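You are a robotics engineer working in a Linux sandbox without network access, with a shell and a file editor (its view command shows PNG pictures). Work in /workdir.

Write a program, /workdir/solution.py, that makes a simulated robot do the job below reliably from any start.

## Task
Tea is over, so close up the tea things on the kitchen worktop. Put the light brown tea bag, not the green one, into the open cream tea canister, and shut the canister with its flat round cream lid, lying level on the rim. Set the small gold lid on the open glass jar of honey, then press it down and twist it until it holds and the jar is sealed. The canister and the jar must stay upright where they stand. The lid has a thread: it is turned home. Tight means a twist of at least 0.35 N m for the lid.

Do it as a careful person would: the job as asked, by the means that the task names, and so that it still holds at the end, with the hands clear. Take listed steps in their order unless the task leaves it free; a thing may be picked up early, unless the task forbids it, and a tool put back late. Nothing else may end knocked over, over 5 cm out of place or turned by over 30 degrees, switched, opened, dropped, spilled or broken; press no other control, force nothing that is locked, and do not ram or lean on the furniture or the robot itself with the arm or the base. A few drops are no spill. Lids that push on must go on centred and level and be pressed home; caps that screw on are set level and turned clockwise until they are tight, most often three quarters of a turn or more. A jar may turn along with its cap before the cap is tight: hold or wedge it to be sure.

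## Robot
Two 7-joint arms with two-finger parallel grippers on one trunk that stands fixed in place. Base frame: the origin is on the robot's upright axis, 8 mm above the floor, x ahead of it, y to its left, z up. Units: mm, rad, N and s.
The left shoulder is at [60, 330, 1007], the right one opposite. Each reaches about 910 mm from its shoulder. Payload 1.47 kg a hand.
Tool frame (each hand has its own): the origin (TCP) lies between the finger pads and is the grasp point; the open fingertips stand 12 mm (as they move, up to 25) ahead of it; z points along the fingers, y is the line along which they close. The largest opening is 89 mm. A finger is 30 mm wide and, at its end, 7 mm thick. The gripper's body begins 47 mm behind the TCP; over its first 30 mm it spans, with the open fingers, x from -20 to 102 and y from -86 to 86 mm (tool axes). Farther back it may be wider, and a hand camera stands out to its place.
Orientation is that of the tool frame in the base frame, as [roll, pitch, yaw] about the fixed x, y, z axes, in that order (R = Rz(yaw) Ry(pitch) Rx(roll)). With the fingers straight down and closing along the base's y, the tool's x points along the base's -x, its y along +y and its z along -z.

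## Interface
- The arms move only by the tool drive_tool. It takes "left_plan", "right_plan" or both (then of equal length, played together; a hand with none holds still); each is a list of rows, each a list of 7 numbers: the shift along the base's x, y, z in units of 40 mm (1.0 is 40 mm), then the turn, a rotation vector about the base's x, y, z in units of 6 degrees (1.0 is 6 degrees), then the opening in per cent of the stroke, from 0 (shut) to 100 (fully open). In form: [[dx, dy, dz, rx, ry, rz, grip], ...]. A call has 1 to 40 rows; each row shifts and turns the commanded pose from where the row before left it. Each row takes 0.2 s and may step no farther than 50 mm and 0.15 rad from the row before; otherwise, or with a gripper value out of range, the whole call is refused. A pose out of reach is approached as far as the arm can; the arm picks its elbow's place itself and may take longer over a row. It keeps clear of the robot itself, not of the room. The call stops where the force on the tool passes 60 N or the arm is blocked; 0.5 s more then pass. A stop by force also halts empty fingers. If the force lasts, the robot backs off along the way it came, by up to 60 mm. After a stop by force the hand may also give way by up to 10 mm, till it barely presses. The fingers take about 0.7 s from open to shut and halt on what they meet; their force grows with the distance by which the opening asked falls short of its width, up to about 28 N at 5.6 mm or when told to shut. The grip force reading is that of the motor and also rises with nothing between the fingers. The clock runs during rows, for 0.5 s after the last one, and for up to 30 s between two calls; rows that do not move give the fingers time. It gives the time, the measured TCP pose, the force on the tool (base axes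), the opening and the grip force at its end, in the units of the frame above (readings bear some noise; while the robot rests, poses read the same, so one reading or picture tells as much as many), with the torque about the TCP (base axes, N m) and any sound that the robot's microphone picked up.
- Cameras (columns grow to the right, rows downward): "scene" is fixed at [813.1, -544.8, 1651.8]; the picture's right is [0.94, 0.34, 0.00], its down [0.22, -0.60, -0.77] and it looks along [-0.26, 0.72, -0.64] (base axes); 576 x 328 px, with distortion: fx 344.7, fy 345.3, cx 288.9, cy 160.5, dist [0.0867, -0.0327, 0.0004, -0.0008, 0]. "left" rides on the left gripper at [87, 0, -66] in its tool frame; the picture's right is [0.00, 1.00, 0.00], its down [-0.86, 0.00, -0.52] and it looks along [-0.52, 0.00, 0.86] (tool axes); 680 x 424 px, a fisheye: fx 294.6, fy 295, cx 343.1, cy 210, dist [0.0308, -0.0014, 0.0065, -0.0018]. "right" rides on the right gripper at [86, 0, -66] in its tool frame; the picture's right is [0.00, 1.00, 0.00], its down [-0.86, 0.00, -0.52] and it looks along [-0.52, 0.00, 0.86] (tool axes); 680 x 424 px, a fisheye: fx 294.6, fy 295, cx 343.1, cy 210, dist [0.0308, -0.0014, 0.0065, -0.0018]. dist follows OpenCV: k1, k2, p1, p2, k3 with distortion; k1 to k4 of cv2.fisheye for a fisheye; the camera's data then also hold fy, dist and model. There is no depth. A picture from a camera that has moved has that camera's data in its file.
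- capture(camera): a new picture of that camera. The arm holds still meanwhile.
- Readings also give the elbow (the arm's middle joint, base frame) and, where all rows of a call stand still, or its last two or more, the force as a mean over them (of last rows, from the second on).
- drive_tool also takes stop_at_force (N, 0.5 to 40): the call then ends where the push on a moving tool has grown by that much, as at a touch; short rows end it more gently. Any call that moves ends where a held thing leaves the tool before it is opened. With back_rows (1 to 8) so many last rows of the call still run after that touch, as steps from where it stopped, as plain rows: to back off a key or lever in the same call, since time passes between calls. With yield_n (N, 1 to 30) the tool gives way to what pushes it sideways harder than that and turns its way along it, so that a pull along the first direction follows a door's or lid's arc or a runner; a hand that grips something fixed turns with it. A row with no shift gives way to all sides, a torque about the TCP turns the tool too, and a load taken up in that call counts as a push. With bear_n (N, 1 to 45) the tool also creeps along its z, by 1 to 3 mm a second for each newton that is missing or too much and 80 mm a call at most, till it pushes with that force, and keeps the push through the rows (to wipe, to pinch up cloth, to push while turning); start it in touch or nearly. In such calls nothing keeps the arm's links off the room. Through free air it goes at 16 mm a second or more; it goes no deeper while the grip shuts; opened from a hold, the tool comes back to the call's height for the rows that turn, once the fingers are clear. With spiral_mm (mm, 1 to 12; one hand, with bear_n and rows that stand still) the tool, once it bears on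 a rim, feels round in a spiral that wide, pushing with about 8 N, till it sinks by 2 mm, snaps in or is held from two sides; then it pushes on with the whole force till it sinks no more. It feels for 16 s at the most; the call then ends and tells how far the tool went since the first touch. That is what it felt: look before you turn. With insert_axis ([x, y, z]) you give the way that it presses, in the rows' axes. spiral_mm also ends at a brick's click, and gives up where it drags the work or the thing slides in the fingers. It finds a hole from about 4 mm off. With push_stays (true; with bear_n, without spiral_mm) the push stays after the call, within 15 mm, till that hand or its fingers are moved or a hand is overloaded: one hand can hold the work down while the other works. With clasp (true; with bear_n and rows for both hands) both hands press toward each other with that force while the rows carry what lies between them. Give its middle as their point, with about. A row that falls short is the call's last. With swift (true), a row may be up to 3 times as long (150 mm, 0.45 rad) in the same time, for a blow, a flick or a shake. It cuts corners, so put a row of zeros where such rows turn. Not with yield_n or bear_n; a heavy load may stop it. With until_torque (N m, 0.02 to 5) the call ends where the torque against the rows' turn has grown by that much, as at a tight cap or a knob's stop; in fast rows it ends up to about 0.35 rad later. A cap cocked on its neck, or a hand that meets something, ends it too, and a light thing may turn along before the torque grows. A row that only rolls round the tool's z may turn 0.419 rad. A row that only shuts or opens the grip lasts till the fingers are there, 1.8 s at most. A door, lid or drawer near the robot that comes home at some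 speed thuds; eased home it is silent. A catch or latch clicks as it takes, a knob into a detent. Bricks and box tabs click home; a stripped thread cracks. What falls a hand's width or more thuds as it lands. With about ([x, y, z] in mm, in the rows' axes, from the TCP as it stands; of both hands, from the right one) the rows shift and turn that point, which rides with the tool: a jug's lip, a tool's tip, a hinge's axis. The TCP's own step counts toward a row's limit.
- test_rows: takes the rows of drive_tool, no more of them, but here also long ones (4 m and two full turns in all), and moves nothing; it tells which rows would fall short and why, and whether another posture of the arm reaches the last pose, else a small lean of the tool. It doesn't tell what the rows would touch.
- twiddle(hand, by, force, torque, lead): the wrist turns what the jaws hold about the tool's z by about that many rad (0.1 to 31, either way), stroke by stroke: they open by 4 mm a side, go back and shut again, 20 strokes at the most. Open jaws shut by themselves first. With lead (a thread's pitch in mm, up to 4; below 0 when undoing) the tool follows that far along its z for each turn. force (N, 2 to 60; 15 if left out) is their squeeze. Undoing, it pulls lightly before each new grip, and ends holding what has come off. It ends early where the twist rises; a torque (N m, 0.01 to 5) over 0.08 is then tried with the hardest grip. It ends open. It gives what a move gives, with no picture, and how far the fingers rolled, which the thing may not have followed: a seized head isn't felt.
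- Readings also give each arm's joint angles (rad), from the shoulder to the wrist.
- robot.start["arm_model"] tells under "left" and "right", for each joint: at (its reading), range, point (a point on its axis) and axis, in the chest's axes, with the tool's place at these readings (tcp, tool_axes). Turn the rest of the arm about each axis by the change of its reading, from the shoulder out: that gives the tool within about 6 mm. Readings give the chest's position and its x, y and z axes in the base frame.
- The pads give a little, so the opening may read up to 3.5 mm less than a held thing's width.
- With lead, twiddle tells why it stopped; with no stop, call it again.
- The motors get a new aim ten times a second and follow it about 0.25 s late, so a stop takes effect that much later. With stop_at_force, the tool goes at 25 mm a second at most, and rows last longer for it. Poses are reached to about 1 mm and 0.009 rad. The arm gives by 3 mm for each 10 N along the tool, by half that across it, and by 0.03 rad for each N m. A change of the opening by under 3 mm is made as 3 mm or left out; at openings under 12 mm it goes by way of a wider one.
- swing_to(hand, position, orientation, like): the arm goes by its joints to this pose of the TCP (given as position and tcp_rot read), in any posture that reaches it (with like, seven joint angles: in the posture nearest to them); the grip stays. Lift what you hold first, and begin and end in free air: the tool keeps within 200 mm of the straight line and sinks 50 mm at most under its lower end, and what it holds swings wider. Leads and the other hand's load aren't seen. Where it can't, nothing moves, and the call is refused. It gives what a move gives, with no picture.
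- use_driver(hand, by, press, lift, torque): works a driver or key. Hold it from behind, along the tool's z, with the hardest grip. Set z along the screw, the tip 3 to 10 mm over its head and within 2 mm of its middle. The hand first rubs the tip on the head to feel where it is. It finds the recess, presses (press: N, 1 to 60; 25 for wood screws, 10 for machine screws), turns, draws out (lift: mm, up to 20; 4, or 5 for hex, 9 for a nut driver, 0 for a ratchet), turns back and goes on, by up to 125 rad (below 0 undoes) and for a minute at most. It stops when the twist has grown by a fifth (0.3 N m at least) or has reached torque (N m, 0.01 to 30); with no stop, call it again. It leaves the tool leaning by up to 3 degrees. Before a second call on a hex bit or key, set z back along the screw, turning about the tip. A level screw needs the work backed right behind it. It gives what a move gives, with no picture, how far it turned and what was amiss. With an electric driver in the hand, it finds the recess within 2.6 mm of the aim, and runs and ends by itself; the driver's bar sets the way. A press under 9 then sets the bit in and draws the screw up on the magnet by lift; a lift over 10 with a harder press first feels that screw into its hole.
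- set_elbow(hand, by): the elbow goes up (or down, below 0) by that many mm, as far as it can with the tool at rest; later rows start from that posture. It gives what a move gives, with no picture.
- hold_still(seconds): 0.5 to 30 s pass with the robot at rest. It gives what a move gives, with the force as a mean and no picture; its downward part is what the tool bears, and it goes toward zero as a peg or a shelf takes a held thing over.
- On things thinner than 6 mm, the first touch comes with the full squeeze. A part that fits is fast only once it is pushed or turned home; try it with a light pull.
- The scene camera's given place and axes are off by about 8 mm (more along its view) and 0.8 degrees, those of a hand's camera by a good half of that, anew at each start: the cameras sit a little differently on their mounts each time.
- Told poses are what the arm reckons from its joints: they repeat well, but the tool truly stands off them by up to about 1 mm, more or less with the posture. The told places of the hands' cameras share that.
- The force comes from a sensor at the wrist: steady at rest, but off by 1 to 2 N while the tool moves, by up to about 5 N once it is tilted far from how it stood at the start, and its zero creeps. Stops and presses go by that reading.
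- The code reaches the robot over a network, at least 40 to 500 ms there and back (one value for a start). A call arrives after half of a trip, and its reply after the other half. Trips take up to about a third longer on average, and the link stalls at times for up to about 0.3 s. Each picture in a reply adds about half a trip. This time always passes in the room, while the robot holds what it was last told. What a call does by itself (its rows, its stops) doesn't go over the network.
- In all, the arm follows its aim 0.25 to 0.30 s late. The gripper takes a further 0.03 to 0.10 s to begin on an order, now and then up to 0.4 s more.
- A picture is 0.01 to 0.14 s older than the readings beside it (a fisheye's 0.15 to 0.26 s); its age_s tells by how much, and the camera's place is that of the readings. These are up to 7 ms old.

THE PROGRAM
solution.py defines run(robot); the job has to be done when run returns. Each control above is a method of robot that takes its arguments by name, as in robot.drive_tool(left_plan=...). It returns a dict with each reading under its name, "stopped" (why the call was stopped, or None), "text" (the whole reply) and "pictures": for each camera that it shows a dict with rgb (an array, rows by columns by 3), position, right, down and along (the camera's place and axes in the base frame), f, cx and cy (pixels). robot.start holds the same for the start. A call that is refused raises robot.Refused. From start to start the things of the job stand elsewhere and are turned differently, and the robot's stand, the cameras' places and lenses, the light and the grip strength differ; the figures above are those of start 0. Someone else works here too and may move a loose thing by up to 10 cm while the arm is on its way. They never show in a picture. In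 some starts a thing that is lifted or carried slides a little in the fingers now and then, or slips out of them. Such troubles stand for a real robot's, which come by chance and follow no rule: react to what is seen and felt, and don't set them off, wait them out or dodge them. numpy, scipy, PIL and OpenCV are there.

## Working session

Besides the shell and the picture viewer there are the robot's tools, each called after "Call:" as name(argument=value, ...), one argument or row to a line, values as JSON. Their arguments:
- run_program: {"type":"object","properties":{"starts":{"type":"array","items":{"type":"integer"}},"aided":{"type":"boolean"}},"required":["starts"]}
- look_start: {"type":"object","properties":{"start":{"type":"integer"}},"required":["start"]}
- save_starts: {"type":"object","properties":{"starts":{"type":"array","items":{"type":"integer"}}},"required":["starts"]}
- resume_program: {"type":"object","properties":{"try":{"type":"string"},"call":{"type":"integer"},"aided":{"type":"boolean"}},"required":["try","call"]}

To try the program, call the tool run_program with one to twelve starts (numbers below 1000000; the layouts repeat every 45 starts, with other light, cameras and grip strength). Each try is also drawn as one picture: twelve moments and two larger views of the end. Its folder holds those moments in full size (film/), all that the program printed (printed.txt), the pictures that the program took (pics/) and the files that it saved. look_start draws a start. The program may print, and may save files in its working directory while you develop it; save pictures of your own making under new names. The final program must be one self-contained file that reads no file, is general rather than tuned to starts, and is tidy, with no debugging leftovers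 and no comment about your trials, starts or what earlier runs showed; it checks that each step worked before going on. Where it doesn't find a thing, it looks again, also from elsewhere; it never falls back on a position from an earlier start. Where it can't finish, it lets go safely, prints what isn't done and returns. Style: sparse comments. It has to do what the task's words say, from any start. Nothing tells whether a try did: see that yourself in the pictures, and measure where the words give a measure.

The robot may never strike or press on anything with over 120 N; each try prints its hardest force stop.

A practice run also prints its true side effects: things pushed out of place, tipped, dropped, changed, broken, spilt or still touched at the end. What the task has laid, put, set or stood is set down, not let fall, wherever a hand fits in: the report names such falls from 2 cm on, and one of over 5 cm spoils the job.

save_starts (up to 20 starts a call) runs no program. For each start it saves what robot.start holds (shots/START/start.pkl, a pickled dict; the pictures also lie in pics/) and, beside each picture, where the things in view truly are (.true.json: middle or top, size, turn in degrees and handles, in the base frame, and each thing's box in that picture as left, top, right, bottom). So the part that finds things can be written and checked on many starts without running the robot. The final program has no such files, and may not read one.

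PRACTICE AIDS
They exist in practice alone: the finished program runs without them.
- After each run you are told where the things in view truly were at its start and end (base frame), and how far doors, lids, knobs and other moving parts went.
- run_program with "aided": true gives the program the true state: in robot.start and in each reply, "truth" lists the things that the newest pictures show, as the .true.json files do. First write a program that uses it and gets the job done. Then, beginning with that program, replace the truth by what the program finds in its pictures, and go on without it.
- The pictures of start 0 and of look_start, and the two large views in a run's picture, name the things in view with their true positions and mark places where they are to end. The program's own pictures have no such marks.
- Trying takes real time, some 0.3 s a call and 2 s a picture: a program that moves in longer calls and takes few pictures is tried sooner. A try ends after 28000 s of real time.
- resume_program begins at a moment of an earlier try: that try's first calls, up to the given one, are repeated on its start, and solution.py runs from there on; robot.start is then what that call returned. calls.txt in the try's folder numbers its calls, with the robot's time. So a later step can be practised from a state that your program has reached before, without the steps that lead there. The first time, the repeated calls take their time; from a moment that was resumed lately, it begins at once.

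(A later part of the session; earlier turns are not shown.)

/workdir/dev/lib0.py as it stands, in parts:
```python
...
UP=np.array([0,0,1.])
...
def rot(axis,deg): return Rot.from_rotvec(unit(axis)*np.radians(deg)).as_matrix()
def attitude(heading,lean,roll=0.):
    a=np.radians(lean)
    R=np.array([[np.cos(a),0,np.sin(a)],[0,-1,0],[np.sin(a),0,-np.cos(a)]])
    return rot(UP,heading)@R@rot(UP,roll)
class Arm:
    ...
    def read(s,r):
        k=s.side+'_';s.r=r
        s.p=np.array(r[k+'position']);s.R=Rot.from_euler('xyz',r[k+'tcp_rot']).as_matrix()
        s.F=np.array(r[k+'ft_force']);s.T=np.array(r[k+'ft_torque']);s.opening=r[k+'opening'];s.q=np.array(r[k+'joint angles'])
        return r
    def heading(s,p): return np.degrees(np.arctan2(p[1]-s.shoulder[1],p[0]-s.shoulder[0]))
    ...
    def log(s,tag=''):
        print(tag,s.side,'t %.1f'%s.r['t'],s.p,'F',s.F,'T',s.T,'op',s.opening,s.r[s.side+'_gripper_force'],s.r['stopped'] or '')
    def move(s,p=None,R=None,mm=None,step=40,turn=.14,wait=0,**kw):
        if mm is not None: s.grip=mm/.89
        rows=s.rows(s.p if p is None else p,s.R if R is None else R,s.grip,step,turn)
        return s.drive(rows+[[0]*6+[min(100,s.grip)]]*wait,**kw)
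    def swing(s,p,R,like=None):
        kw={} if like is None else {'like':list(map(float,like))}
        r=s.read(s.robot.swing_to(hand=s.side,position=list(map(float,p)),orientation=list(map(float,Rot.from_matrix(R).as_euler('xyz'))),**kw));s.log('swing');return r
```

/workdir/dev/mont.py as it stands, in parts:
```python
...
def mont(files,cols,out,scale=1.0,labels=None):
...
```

View /workdir/pics/m1.png

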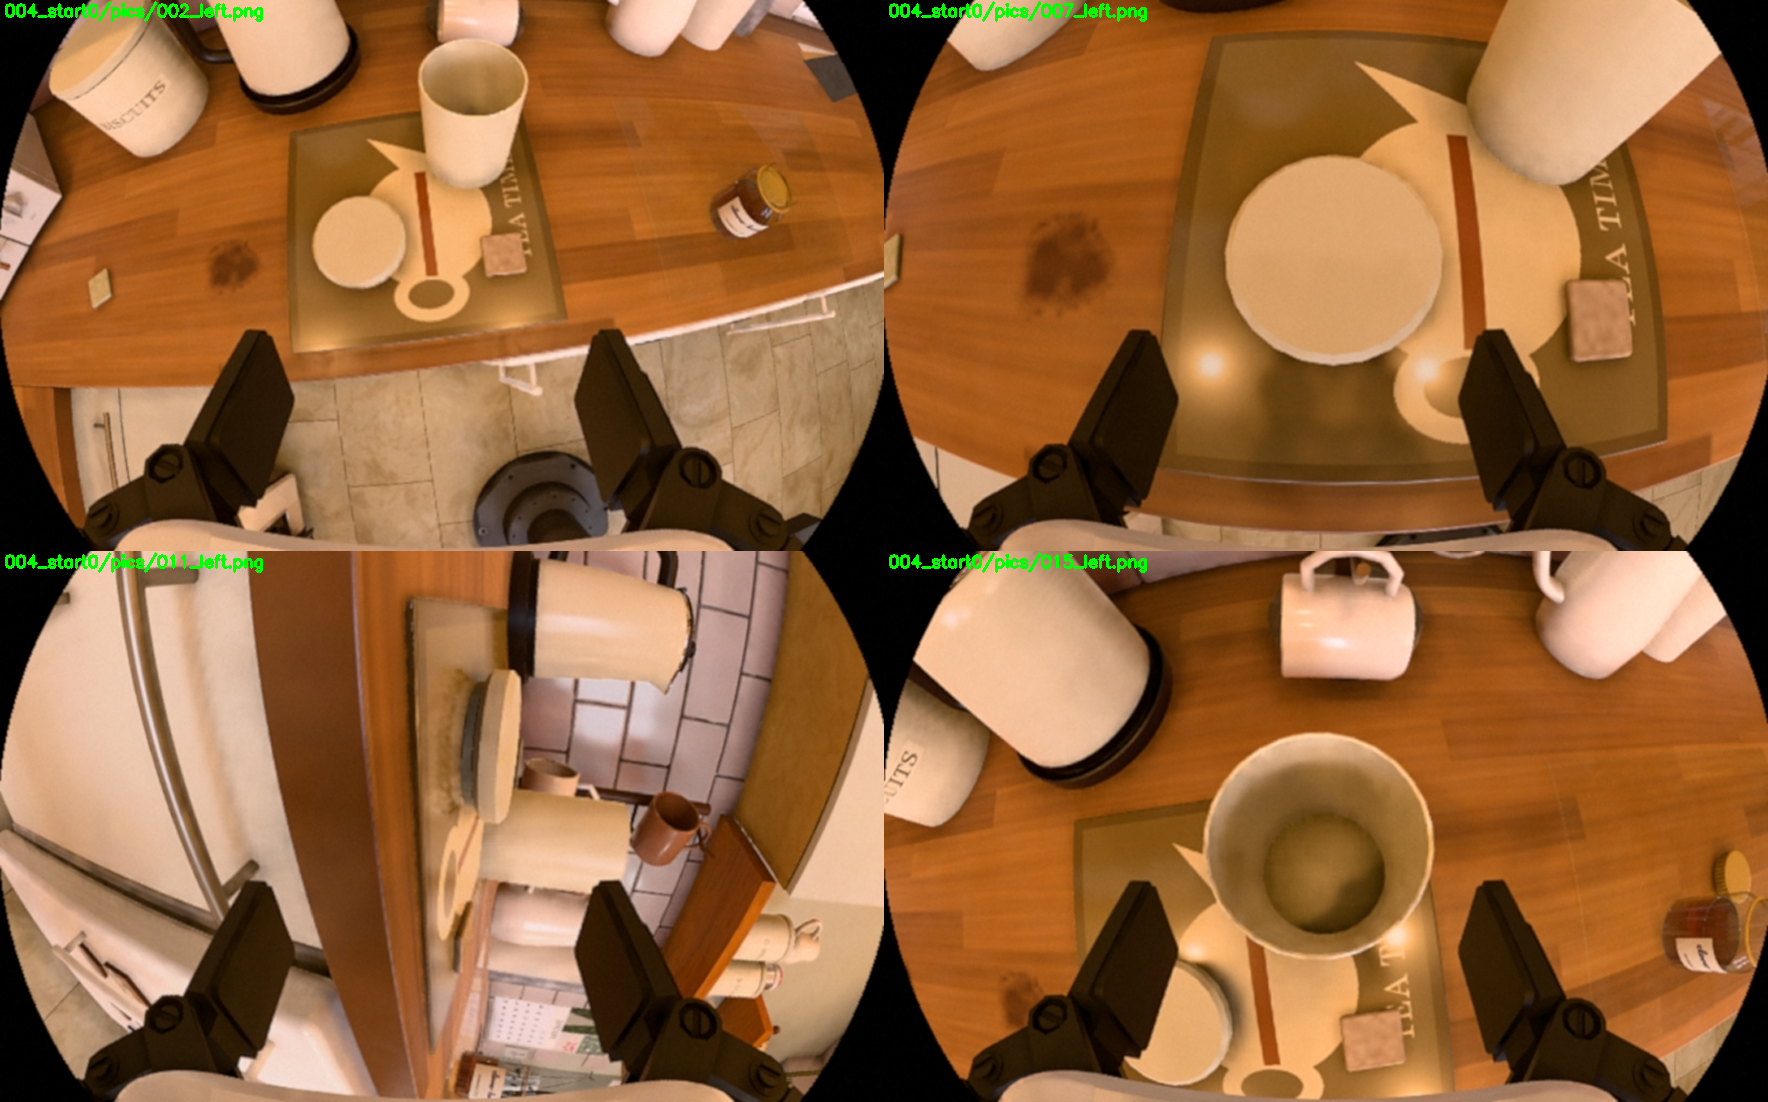

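View /workdir/pics/m2.png

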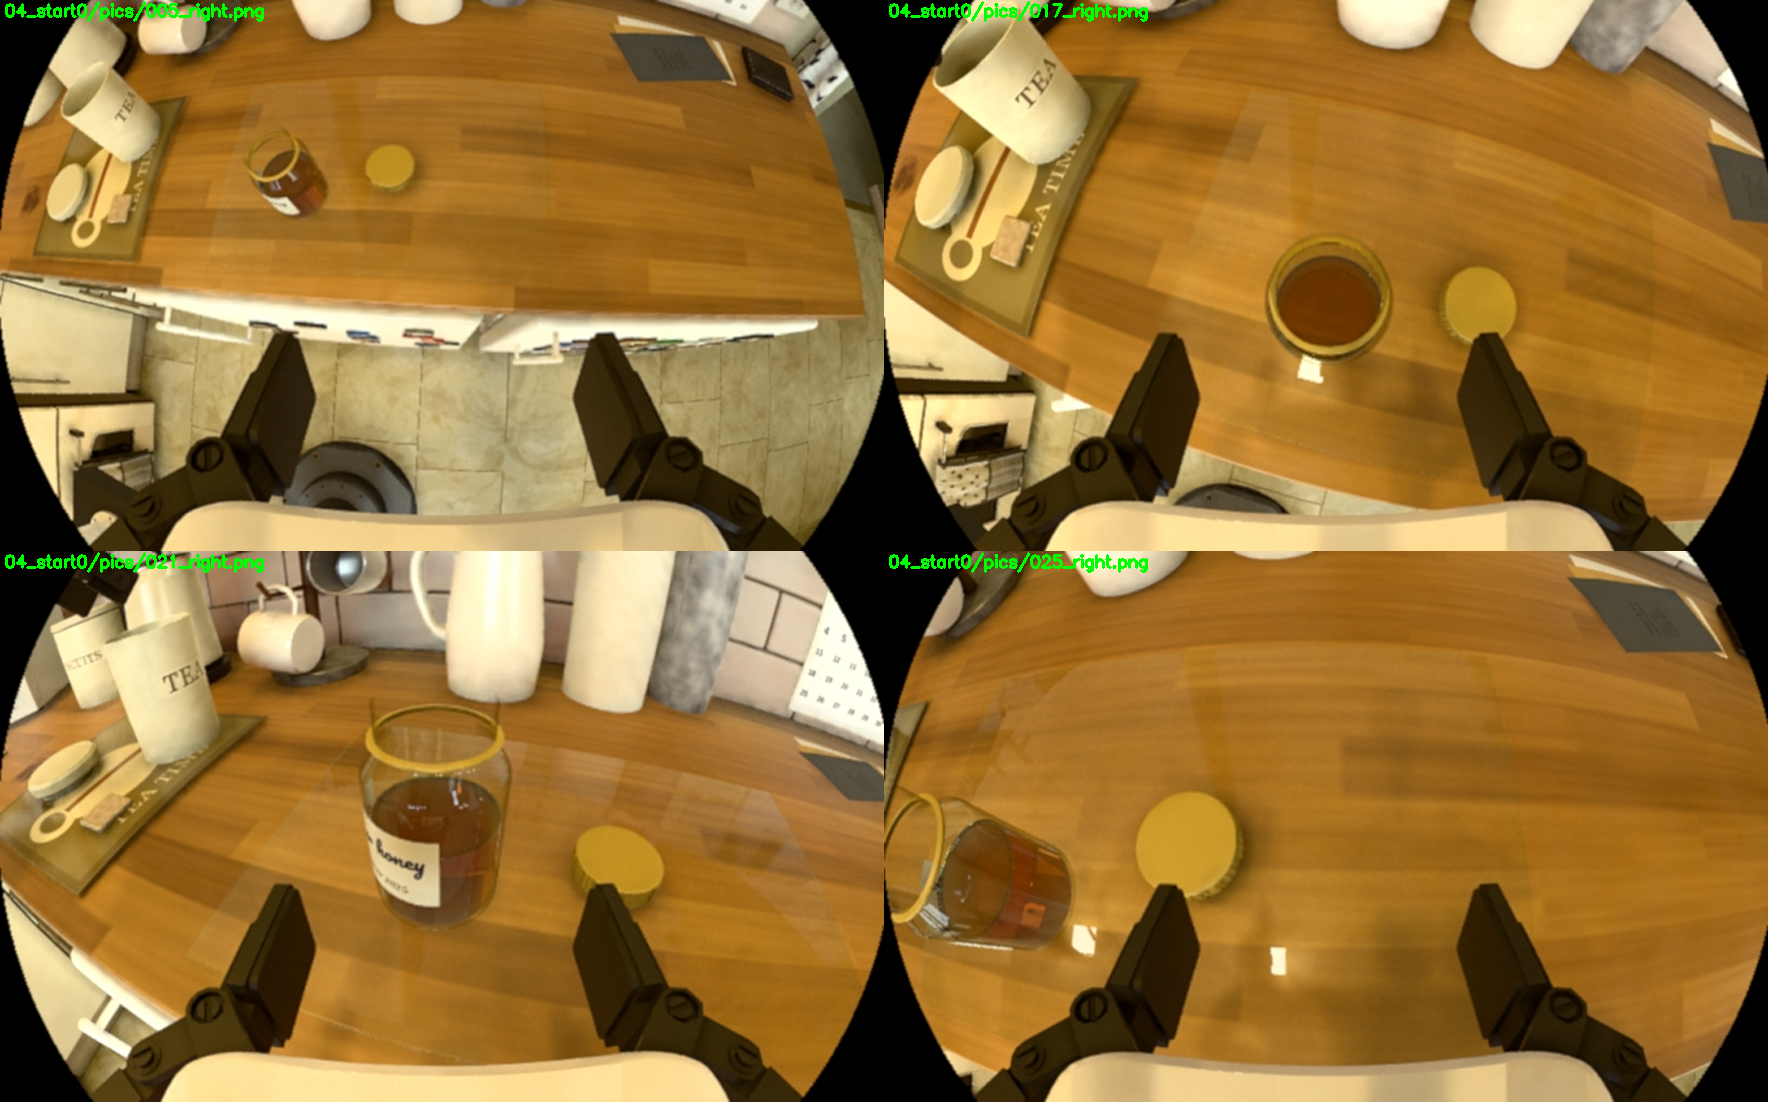

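```bash
cd /workdir && cat > dev/cam.py <<'E'
import json,numpy as np,cv2
def load(path):
    d=json.load(open(path.replace('.png','.json')))
    d['rgb']=cv2.imread(path)[:,:,::-1].copy()
    for k in ['position','right','down','along','dist']: d[k]=np.array(d[k],float)
    return d
def project(c,P):
    q=(np.asarray(P,float)-c['position'])@np.array([c['right'],c['down'],c['along']]).T
    x,y,z=q[...,0],q[...,1],q[...,2];k=c['dist']
    if c['model']=='fisheye':
        r=np.hypot(x,y)+1e-9;t=np.arctan2(r,z);t2=t*t
        s=t*(1+t2*(k[0]+t2*(k[1]+t2*(k[2]+t2*k[3]))))/r
        u,v=x*s,y*s
    else:
        x=x/z;y=y/z;r2=x*x+y*y;s=1+r2*(k[0]+r2*(k[1]+r2*k[4]))
        u=x*s+2*k[2]*x*y+k[3]*(r2+2*x*x);v=y*s+k[2]*(r2+2*y*y)+2*k[3]*x*y
    return np.stack([c['cx']+c['f']*u,c['cy']+c['fy']*v],-1)
def circ(c,r,z,n=90):
    a=np.linspace(0,2*np.pi,n,endpoint=False)
    return np.stack([c[0]+r*np.cos(a),c[1]+r*np.sin(a),z+0*a],-1)
def crop(c,P,half,S,curves=(),col=(0,255,0)):
    u,v=project(c,P);u0,v0=int(u-half),int(v-half)
    M=np.array([[S,0,-u0*S],[0,S,-v0*S]],float)
    im=cv2.warpAffine(c['rgb'][:,:,::-1],M,(int(2*half*S),int(2*half*S)),flags=cv2.INTER_CUBIC)
    for cu in curves:
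        for x,y in project(c,cu): cv2.circle(im,(int(round((x-u0)*S)),int(round((y-v0)*S))),1,col,-1)
    return im
E
cat > dev/t.py <<'E'
from cam import *;from mont import mont
d='runs/004_start0/pics/'
c=load(d+'011_left.png');L=[693,418,920]
a=np.rot90(crop(c,L,75,5.5));b=np.rot90(crop(c,L,75,5.5,[circ(L,50,933),circ(L,50,919),circ(L,44,907)]))
c=load(d+'021_right.png');J=[734,-45,975]
e=crop(c,J,103,4);f=crop(c,J,103,4,[circ(J,26,1020,40),circ(J,29,1006,40),circ(J,34,907,40)])
mont([a,b,e,f],2,'pics/m1.png')
E
python3 dev/t.py
```

```text
(no output)
```

View /workdir/pics/m1.png

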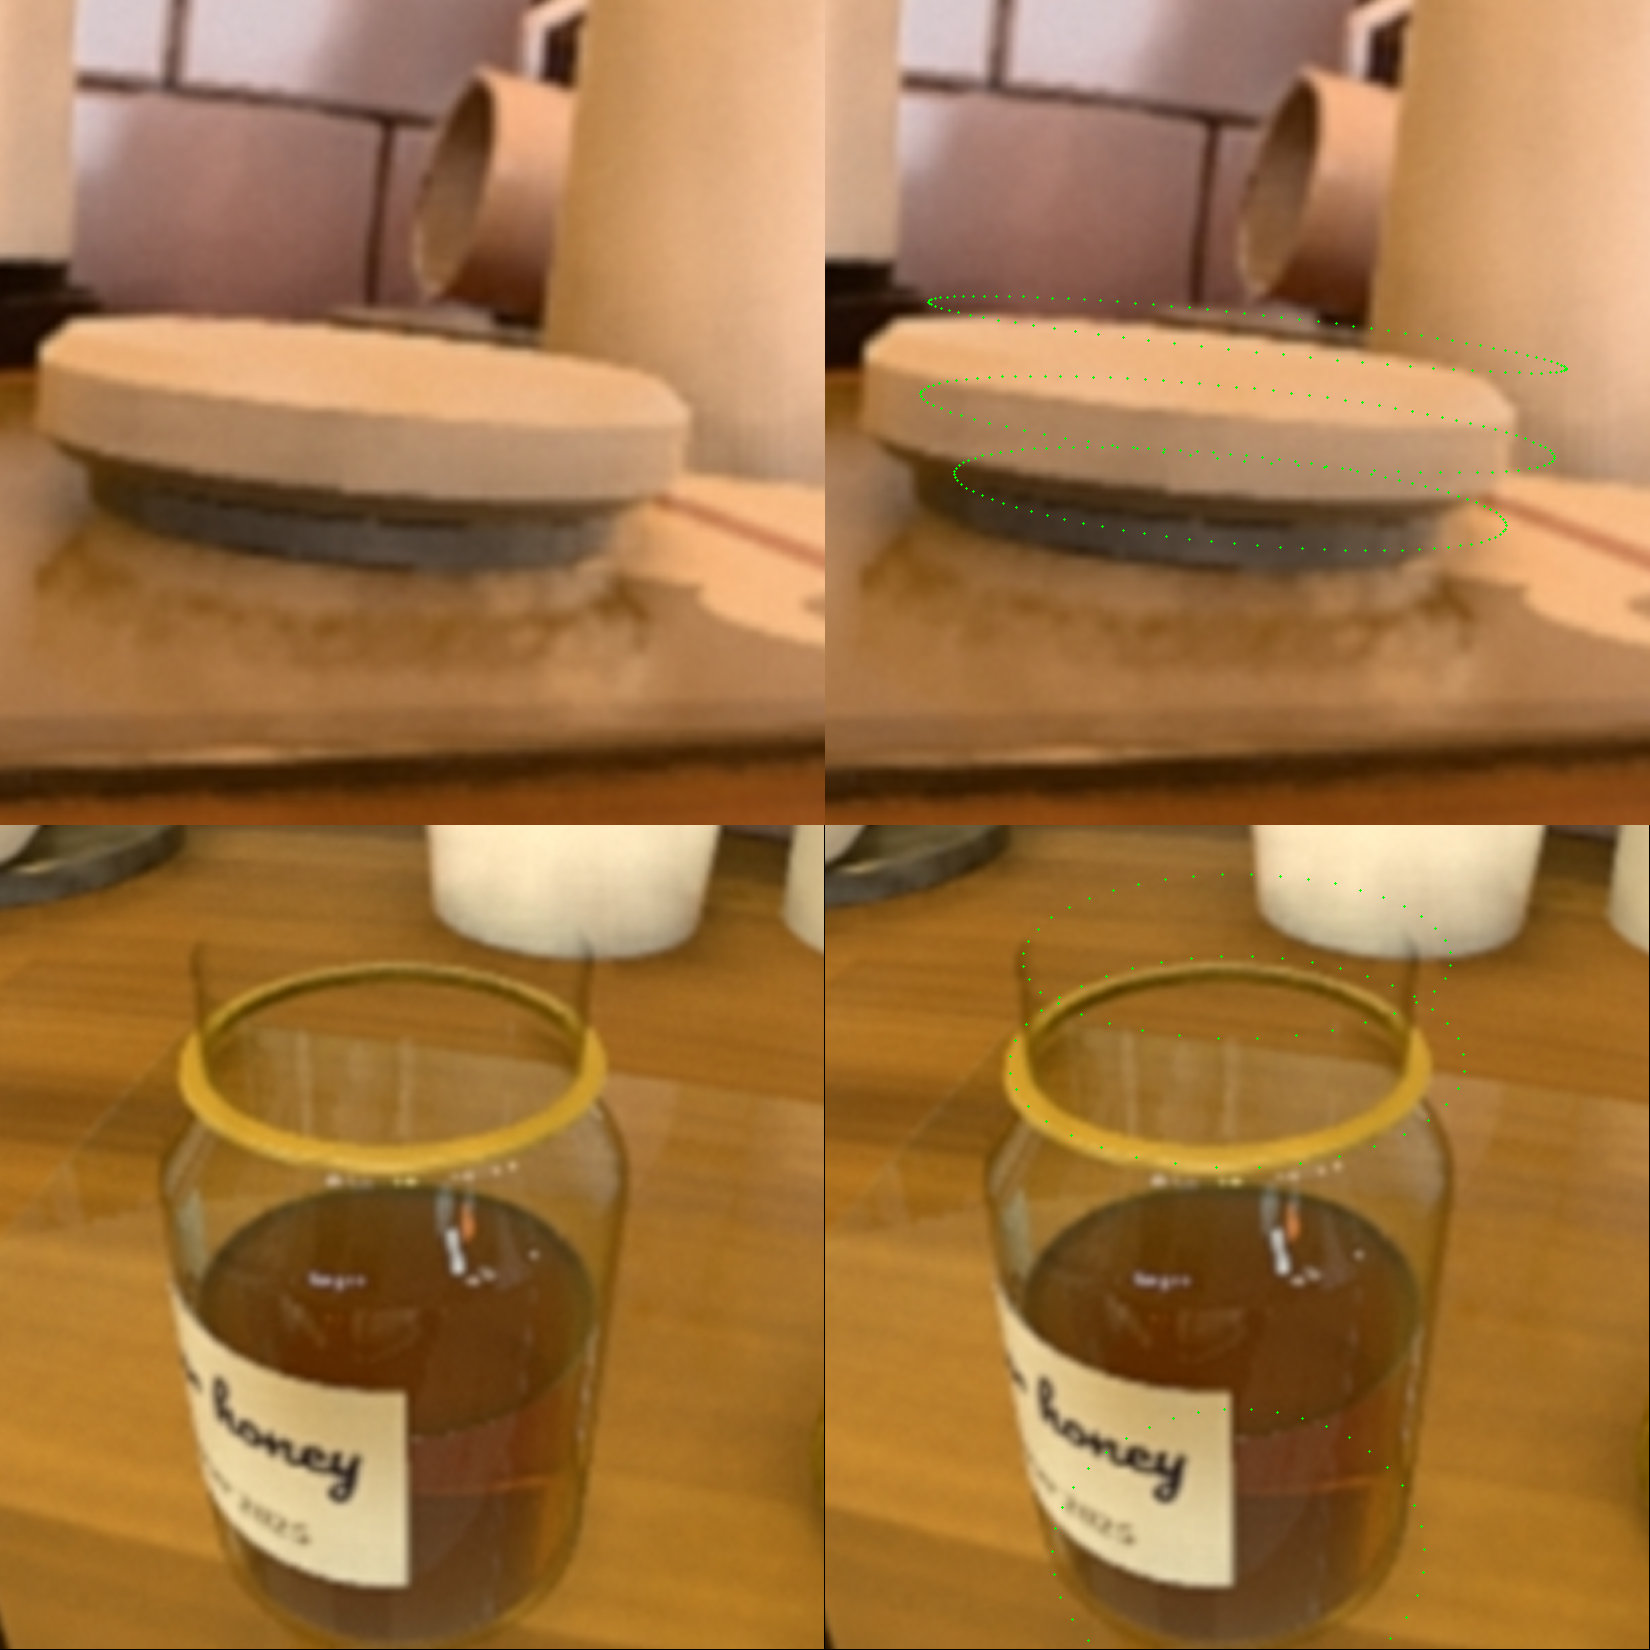

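```bash
cd /workdir && cat dev/lib0.py > solution.py; cat >> solution.py <<'E'
def tr(r,*names):
    for t in r['truth']:
        if t['name'] in names: print('   TRUTH',t)
def run(robot):
    L=Arm(robot,'left');R=Arm(robot,'right')
    lid=np.array([693,418,907.])
    r=R.swing([560,-350,1200],attitude(0,45),[0,0,0,1.4,0,.6,0])
    for x,lean,roll,mm,z0 in [(700,0,0,89,935),(700,0,0,57,935),(700,0,0,40,935),(720,30,0,57,940),(720,55,0,57,940),(860,75,0,89,965),(860,82,0,89,965),(860,90,0,89,965),
                              (860,55,90,24,970),(860,62,90,24,970),(860,68,90,24,970),(860,75,90,24,980),(860,82,90,24,990),(860,90,90,24,990)]:
        R.move([R.p[0],R.p[1],1020])
        A=attitude(0,lean,roll)
        R.move([x,-430,1020],A,mm)
        R.move([x,-430,z0],A,wait=2);F0=R.F;T0=R.T
        r=R.move([x,-430,900],A,step=2,stop_at_force=4)
        dF=R.F-F0;dT=R.T-T0
        print('TOUCH',lean,roll,mm,'h',round(R.p[2]-902,1),dF,dT,'at x',-dT[1]/dF[2]*1000)
    print(r['text'])
    r=L.swing([560,330,1200],attitude(0,45),[0,0,0,1.4,0,.6,0])
    h=8;d=rot(UP,h)[:,0];A=attitude(h,84)
    L.move(lid-d*55+UP*70,A)
    L.move(lid-d*55+UP*26,A,step=5,stop_at_force=5)
    L.move(lid-d*32+UP*26,A,step=2,stop_at_force=5)
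    tr(robot.capture(camera='left'),'tea canister lid')
    r=L.move(mm=80,wait=3);print(r['text'])
    tr(robot.capture(camera='left'),'tea canister lid')
    r=L.move(L.p+UP*20,step=3,wait=3)
    tr(robot.capture(camera='left'),'tea canister lid')
    L.read(robot.hold_still(seconds=10));L.log()
    tr(robot.capture(camera='left'),'tea canister lid')
E
```

```text
(no output)
```

Call:
run_program(
  starts=[0],
  aided=true,
)

```text
start 0: the program ran to its end; ended at 151 s after 68 calls; force stops 0; side effects: none; picture: runs/005_start0/film.png
truly, at the start (base frame, mm): breakfast tea bag middle [681.0, 265.0, 910.0], turned 7.0 degrees; tea canister middle [808.0, 300.0, 974.0], turned 7.0 degrees; tea canister lid middle [693.0, 418.0, 920.0], turned 7.0 degrees; clover honey jar middle [734.0, -45.0, 963.0], turned -123.0 degrees
truly, at the end (base frame, mm): breakfast tea bag middle [681.0, 265.0, 910.0], turned 7.0 degrees; tea canister middle [808.0, 300.0, 974.0], turned 7.0 degrees; tea canister lid middle [693.0, 418.0, 920.0], turned 7.0 degrees; clover honey jar middle [734.0, -45.0, 963.0], turned -123.0 degrees; small glass board middle [730.0, 362.0, 904.0], turned 7.0 degrees; grey envelope middle [1107.0, -551.0, 903.0], its own corners [[1099.0, -674.0, 903.0], [1201.0, -631.0, 902.0], [1115.0, -428.0, 902.0], [1014.0, -471.0, 902.0]], 100% lying open; lid middle [781.0, -146.0, 914.0], turned 7.0 degrees; brown envelope middle [1120.0, -558.0, 902.0], its own corners [[1095.0, -678.0, 902.0], [1201.0, -650.0, 902.0], [1145.0, -437.0, 902.0], [1039.0, -465.0, 902.0]], 100% lying open; large glass board middle [788.0, -125.0, 904.0], turned 7.0 degrees; white envelope middle [1133.0, -564.0, 902.0], its own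 corners [[1091.0, -680.0, 902.0], [1201.0, -667.0, 902.0], [1175.0, -448.0, 902.0], [1065.0, -461.0, 902.0]], 100% lying open; kettle base middle [972.0, 534.0, 913.0], turned 97.0 degrees; kettle middle [968.0, 565.0, 1015.0], turned 97.0 degrees; white mug middle [986.0, 282.0, 986.0], turned -88.0 degrees; bag holder middle [1173.0, -240.0, 1082.0], turned 7.0 degrees; kettle lid middle [971.0, 537.0, 1116.0], turned to -0.0 degrees (shut 0.0, open 82.0); kitchen roll middle [1111.0, -127.0, 1017.0], turned 7.0 degrees
truly, parts that move: cutlery unit right drawer slides from 0 (shut) to 417 (open) mm: 0 at the start, 0 to 0 on the way, 0 at the end; kettle lid turns from 0 (shut) to 82 (open) degrees: -0 at the start, -0 to -0 on the way, -0 at the end
rdest press of base, trunk or arm so far: 69 N
stops so far: 3
stopped in row 13 (right hand): the arm was blocked (forearm on something outside); the commanded pose is now the measured one
swing left t 127.0 [ 560.7  330.2 1200. ] F [-0.1  0.  -0.3] T [-0.02 -0.03 -0.02] op 89.0 0.1 
 left t 130.5 [637.7 410.7 976.1] F [-0.3  0.1 -0.7] T [-0.01 -0.09 -0.03] op 89.0 0.1 
 left t 133.8 [638.5 410.1 932.9] F [-0.1  0.5 -0.3] T [-0.03 -0.03 -0.08] op 89.0 0.0 
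 left t 134.9 [639.2 410.2 933.3] F [-0.1  0.2 -0.5] T [-0.02 -0.07 -0.05] op 89.0 0.1 stopped in row 3 (left hand): the force on the tool changed by as much as was asked; the commanded pose now lies on the row's line, as far along as the tool got
   TRUTH {'name': 'tea canister lid', 'centre': [693.0, 418.0, 920.0], 'size': [100.0, 100.0, 26.0], 'yaw': 7.0, 'tilt': 0, 'foot_top_z': [907.0, 933.0]}
 left t 136.8 [639.2 410.1 933.2] F [-0.2  0.2 -0.6] T [-0.02 -0.07 -0.06] op 80.0 0.2 
t: 136.8
left_position: [639.2, 410.1, 933.2]
left_tcp_rot: [3.112, -1.468, 0.166]
left_ft_force: [-0.2, 0.2, -0.6]
left_mean force: [-0.19, 0.22, -0.51]
left_ft_torque: [-0.02, -0.07, -0.06]
left_opening: 80.0
left_gripper_force: 0.2
left_joint angles: [0.56, 0.831, -0.801, 2.4, 0.021, -1.346, 0.562]
left_elbow: [284.0, 234.0, 1178.0]
right_position: [850.6, -428.9, 998.1]
right_tcp_rot: [-1.538, 0.009, -1.564]
right_ft_force: [-5.3, -1.1, -0.5]
right_mean force: [-5.04, -0.97, -0.63]
right_ft_torque: [0.13, 0.01, 0.2]
right_opening: 23.7
right_gripper_force: 0.2
right_joint angles: [-0.852, 1.583, 1.513, 1.55, -0.131, -0.698, 0.138]
right_elbow: [291.9, -516.1, 1001.0]
left joints allow a turn about the tool's z of: [5.061, -5.061]
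chest position: [-0.1, -0.0, 1007.1]
chest axes: [[1.0, 0.0, 0.0], [0.0, 1.0, 0.0], [0.0, 0.0, 1.0]]
hardest press of base, trunk or arm so far: 69 N
stops so far: 3
   TRUTH {'name': 'tea canister lid', 'centre': [693.0, 418.0, 920.0], 'size': [100.0, 100.0, 26.0], 'yaw': 7.0, 'tilt': 0, 'foot_top_z': [907.0, 933.0]}
 left t 139.7 [639.3 409.6 953.4] F [ 0.   0.2 -0.8] T [-0.01 -0.1  -0.05] op 80.0 0.1 
   TRUTH {'name': 'tea canister lid', 'centre': [693.0, 418.0, 920.0], 'size': [100.0, 100.0, 26.0], 'yaw': 7.0, 'tilt': 0, 'foot_top_z': [907.0, 933.0]}
 left t 150.5 [639.3 409.6 953.4] F [ 0.   0.4 -0.8] T [-0.01 -0.1  -0.08] op 80.0 0.1 
   TRUTH {'name': 'tea canister lid', 'centre': [693.0, 418.0, 920.0], 'size': [100.0, 100.0, 26.0], 'yaw': 7.0, 'tilt': 0, 'foot_top_z': [907.0, 933.0]}
```

```bash
cd /workdir; d=$(ls -d runs/* | tail -1); grep -B1 TOUCH $d/printed.txt | grep -v '^--'; grep -E 'TRUTH|^ left t' $d/printed.txt
```

```text
 right t 13.3 [ 701.2 -429.3  913.3] F [-0.3  0.1  0.7] T [-0.03  0.   -0.02] op 89.0 0.5 stopped in row 14 (right hand): the force on the tool changed by as much as was asked; the commanded pose now lies on the row's line, as far along as the tool got
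TOUCH 0 0 89 h 11.3 [-0.2  0.3  0.6] [-0.06  0.03 -0.01] at x -50.0
 right t 19.9 [ 699.4 -429.8  923. ] F [ 0.4 -0.1  0.7] T [0.01 0.04 0.  ] op 57.0 0.3 stopped in row 8 (right hand): the force on the tool changed by as much as was asked; the commanded pose now lies on the row's line, as far along as the tool got
TOUCH 0 0 57 h 21.0 [ 0.6 -0.2  0.2] [0.02 0.08 0.  ] at x -400.00000000000006
 right t 26.6 [ 700.3 -429.1  925.3] F [0.  0.2 0.6] T [-0.03  0.03 -0.01] op 40.0 0.2 stopped in row 8 (right hand): the force on the tool changed by as much as was asked; the commanded pose now lies on the row's line, as far along as the tool got
TOUCH 0 0 40 h 23.3 [-0.3  0.   0.2] [ 0.   -0.01  0.01] at x 50.00000000000002
 right t 33.7 [ 720.6 -430.5  927.5] F [-0.9  0.2 -0.3] T [-0.02 -0.17  0.  ] op 57.0 0.3 stopped in row 10 (right hand): the force on the tool changed by as much as was asked; the commanded pose now lies on the row's line, as far along as the tool got
TOUCH 30 0 57 h 25.5 [1.  0.7 0.4] [-0.12  0.12 -0.06] at x -299.99999999999994
 right t 40.6 [ 720.2 -429.4  926.1] F [-2.7 -0.9 -0.1] T [ 0.14 -0.31  0.11] op 57.0 0.1 stopped in row 9 (right hand): the force on the tool changed by as much as was asked; the commanded pose now lies on the row's line, as far along as the tool got
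TOUCH 55 0 57 h 24.1 [ 0.1 -0.6  0.8] [0.04 0.02 0.03] at x -25.00000000000002
 right t 51.0 [ 860.4 -429.4  932.8] F [-4.5 -1.2  0.1] T [ 0.17 -0.13  0.24] op 89.0 0.0 stopped in row 20 (right hand): the force on the tool changed by as much as was asked; the commanded pose now lies on the row's line, as far along as the tool got
TOUCH 75 0 89 h 30.8 [ 0.  -0.5  1.2] [0.04 0.17 0.09] at x -141.66666666666663
 right t 59.5 [ 860.3 -430.5  944.1] F [-5.2 -1.  -0.2] T [ 0.14 -0.11  0.2 ] op 89.0 0.1 stopped in row 14 (right hand): the force on the tool changed by as much as was asked; the commanded pose now lies on the row's line, as far along as the tool got
TOUCH 82 0 89 h 42.1 [-1.1 -0.3  0.6] [0.01 0.04 0.04] at x -66.66666666666666
 right t 68.3 [ 839.8 -432.4  981. ] F [-5.  -1.2 -0.7] T [ 0.13 -0.01  0.22] op 89.0 0.0 stopped in row 16 (right hand): the arm was blocked (hand on something outside); the commanded pose is now the measured one
TOUCH 90 0 89 h 79.0 [-0.2 -0.1  0.2] [0.   0.04 0.02] at x -199.99999999999991
 right t 80.7 [ 860.1 -429.3  932.1] F [-2.9 -0.7 -0.2] T [ 0.12 -0.37  0.12] op 23.7 0.0 stopped in row 23 (right hand): the force on the tool changed by as much as was asked; the commanded pose now lies on the row's line, as far along as the tool got
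TOUCH 55 90 24 h 30.1 [-0.1 -0.2  0.7] [ 0.01 -0.05  0.02] at x 71.42857142857142
 right t 89.3 [ 859.2 -429.8  936.3] F [-4.  -0.8  0.3] T [ 0.16 -0.24  0.17] op 23.7 0.1 stopped in row 20 (right hand): the force on the tool changed by as much as was asked; the commanded pose now lies on the row's line, as far along as the tool got
TOUCH 62 90 24 h 34.3 [-0.5 -0.3  1.4] [0.04 0.13 0.05] at x -92.85714285714285
 right t 99.2 [ 859.1 -429.3  942.8] F [-4.6 -1.   0.1] T [ 0.14 -0.22  0.18] op 23.7 0.1 stopped in row 18 (right hand): the force on the tool changed by as much as was asked; the commanded pose now lies on the row's line, as far along as the tool got
TOUCH 68 90 24 h 40.8 [-0.6  0.1  1.1] [-0.03  0.12 -0.03] at x -109.0909090909091
 right t 108.5 [ 859.3 -432.   950.9] F [-3.8 -1.2  0. ] T [ 0.15 -0.2   0.2 ] op 23.7 0.0 stopped in row 18 (right hand): the force on the tool changed by as much as was asked; the commanded pose now lies on the row's line, as far along as the tool got
TOUCH 75 90 24 h 48.9 [ 0.2 -0.7  1. ] [0.03 0.06 0.08] at x -60.0
 right t 116.4 [ 860.1 -430.6  957.4] F [-4.1 -0.3  0.3] T [ 0.13 -0.12  0.11] op 23.7 0.1 stopped in row 20 (right hand): the force on the tool changed by as much as was asked; the commanded pose now lies on the row's line, as far along as the tool got
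TOUCH 82 90 24 h 55.4 [0.9 0.9 1.4] [-0.02  0.11 -0.12] at x -78.57142857142857
solution.py:54: RuntimeWarning: divide by zero encountered in scalar divide
  print('TOUCH',lean,roll,mm,'h',round(R.p[2]-902,1),dF,dT,'at x',-dT[1]/dF[2]*1000)
TOUCH 90 90 24 h 96.0 [-0.1  0.1  0. ] [0.   0.02 0.  ] at x -inf
 left t 130.5 [637.7 410.7 976.1] F [-0.3  0.1 -0.7] T [-0.01 -0.09 -0.03] op 89.0 0.1 
 left t 133.8 [638.5 410.1 932.9] F [-0.1  0.5 -0.3] T [-0.03 -0.03 -0.08] op 89.0 0.0 
 left t 134.9 [639.2 410.2 933.3] F [-0.1  0.2 -0.5] T [-0.02 -0.07 -0.05] op 89.0 0.1 stopped in row 3 (left hand): the force on the tool changed by as much as was asked; the commanded pose now lies on the row's line, as far along as the tool got
   TRUTH {'name': 'tea canister lid', 'centre': [693.0, 418.0, 920.0], 'size': [100.0, 100.0, 26.0], 'yaw': 7.0, 'tilt': 0, 'foot_top_z': [907.0, 933.0]}
 left t 136.8 [639.2 410.1 933.2] F [-0.2  0.2 -0.6] T [-0.02 -0.07 -0.06] op 80.0 0.2 
   TRUTH {'name': 'tea canister lid', 'centre': [693.0, 418.0, 920.0], 'size': [100.0, 100.0, 26.0], 'yaw': 7.0, 'tilt': 0, 'foot_top_z': [907.0, 933.0]}
 left t 139.7 [639.3 409.6 953.4] F [ 0.   0.2 -0.8] T [-0.01 -0.1  -0.05] op 80.0 0.1 
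   TRUTH {'name': 'tea canister lid', 'centre': [693.0, 418.0, 920.0], 'size': [100.0, 100.0, 26.0], 'yaw': 7.0, 'tilt': 0, 'foot_top_z': [907.0, 933.0]}
 left t 150.5 [639.3 409.6 953.4] F [ 0.   0.4 -0.8] T [-0.01 -0.1  -0.08] op 80.0 0.1 
   TRUTH {'name': 'tea canister lid', 'centre': [693.0, 418.0, 920.0], 'size': [100.0, 100.0, 26.0], 'yaw': 7.0, 'tilt': 0, 'foot_top_z': [907.0, 933.0]}
```

```bash
cd /workdir && cat >> dev/lib0.py <<'E'
def tr(r,*names):
    o=None
    for t in r['truth']:
        if t['name'] in names: print('   TRUTH',t); o=t
    return o
def tip(mm): return 12+np.sqrt(55**2-(mm/2-9)**2)-42.04
E
cat dev/lib0.py > solution.py; cat >> solution.py <<'E'
def run(robot):
    L=Arm(robot,'left')
    r=L.swing([560,330,1200],attitude(0,45),[0,0,0,1.4,0,.6,0])
    N='tea canister lid'
    t=tr(robot.start,N)
    for lean,hh,mm in [(35,19.5,84),(35,19.5,0),(0,6,0)]:
        print('CASE',lean,hh,mm)
        lid=np.array(t['centre'][:2]+[t['foot_top_z'][0]])
        h=L.heading(lid);d=rot(UP,h)[:,0];A=attitude(h,lean)
        p=lid-d*22.8+UP*hh-A@[15,0,12]
        L.move(p-d*10+UP*50,A,89)
        L.move(p-d*10,A,step=10)
        L.move(p+d*2,A,step=2)
        tr(robot.capture(camera='left'),N)
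        r=L.move(mm=mm,wait=3)
        tr(robot.capture(camera='left'),N)
        r=L.move(L.p+UP*12,step=3,wait=3)
        L.read(robot.hold_still(seconds=10));L.log();print(L.r['left_mean force'] if 'left_mean force' in L.r else L.r['text'])
        tr(robot.capture(camera='left'),N)
        r=L.move(L.p-UP*12,step=3)
        r=L.move(mm=89)
        r=L.move(L.p+UP*50)
        t=tr(robot.capture(camera='left'),N)
E
```

```text
(no output)
```

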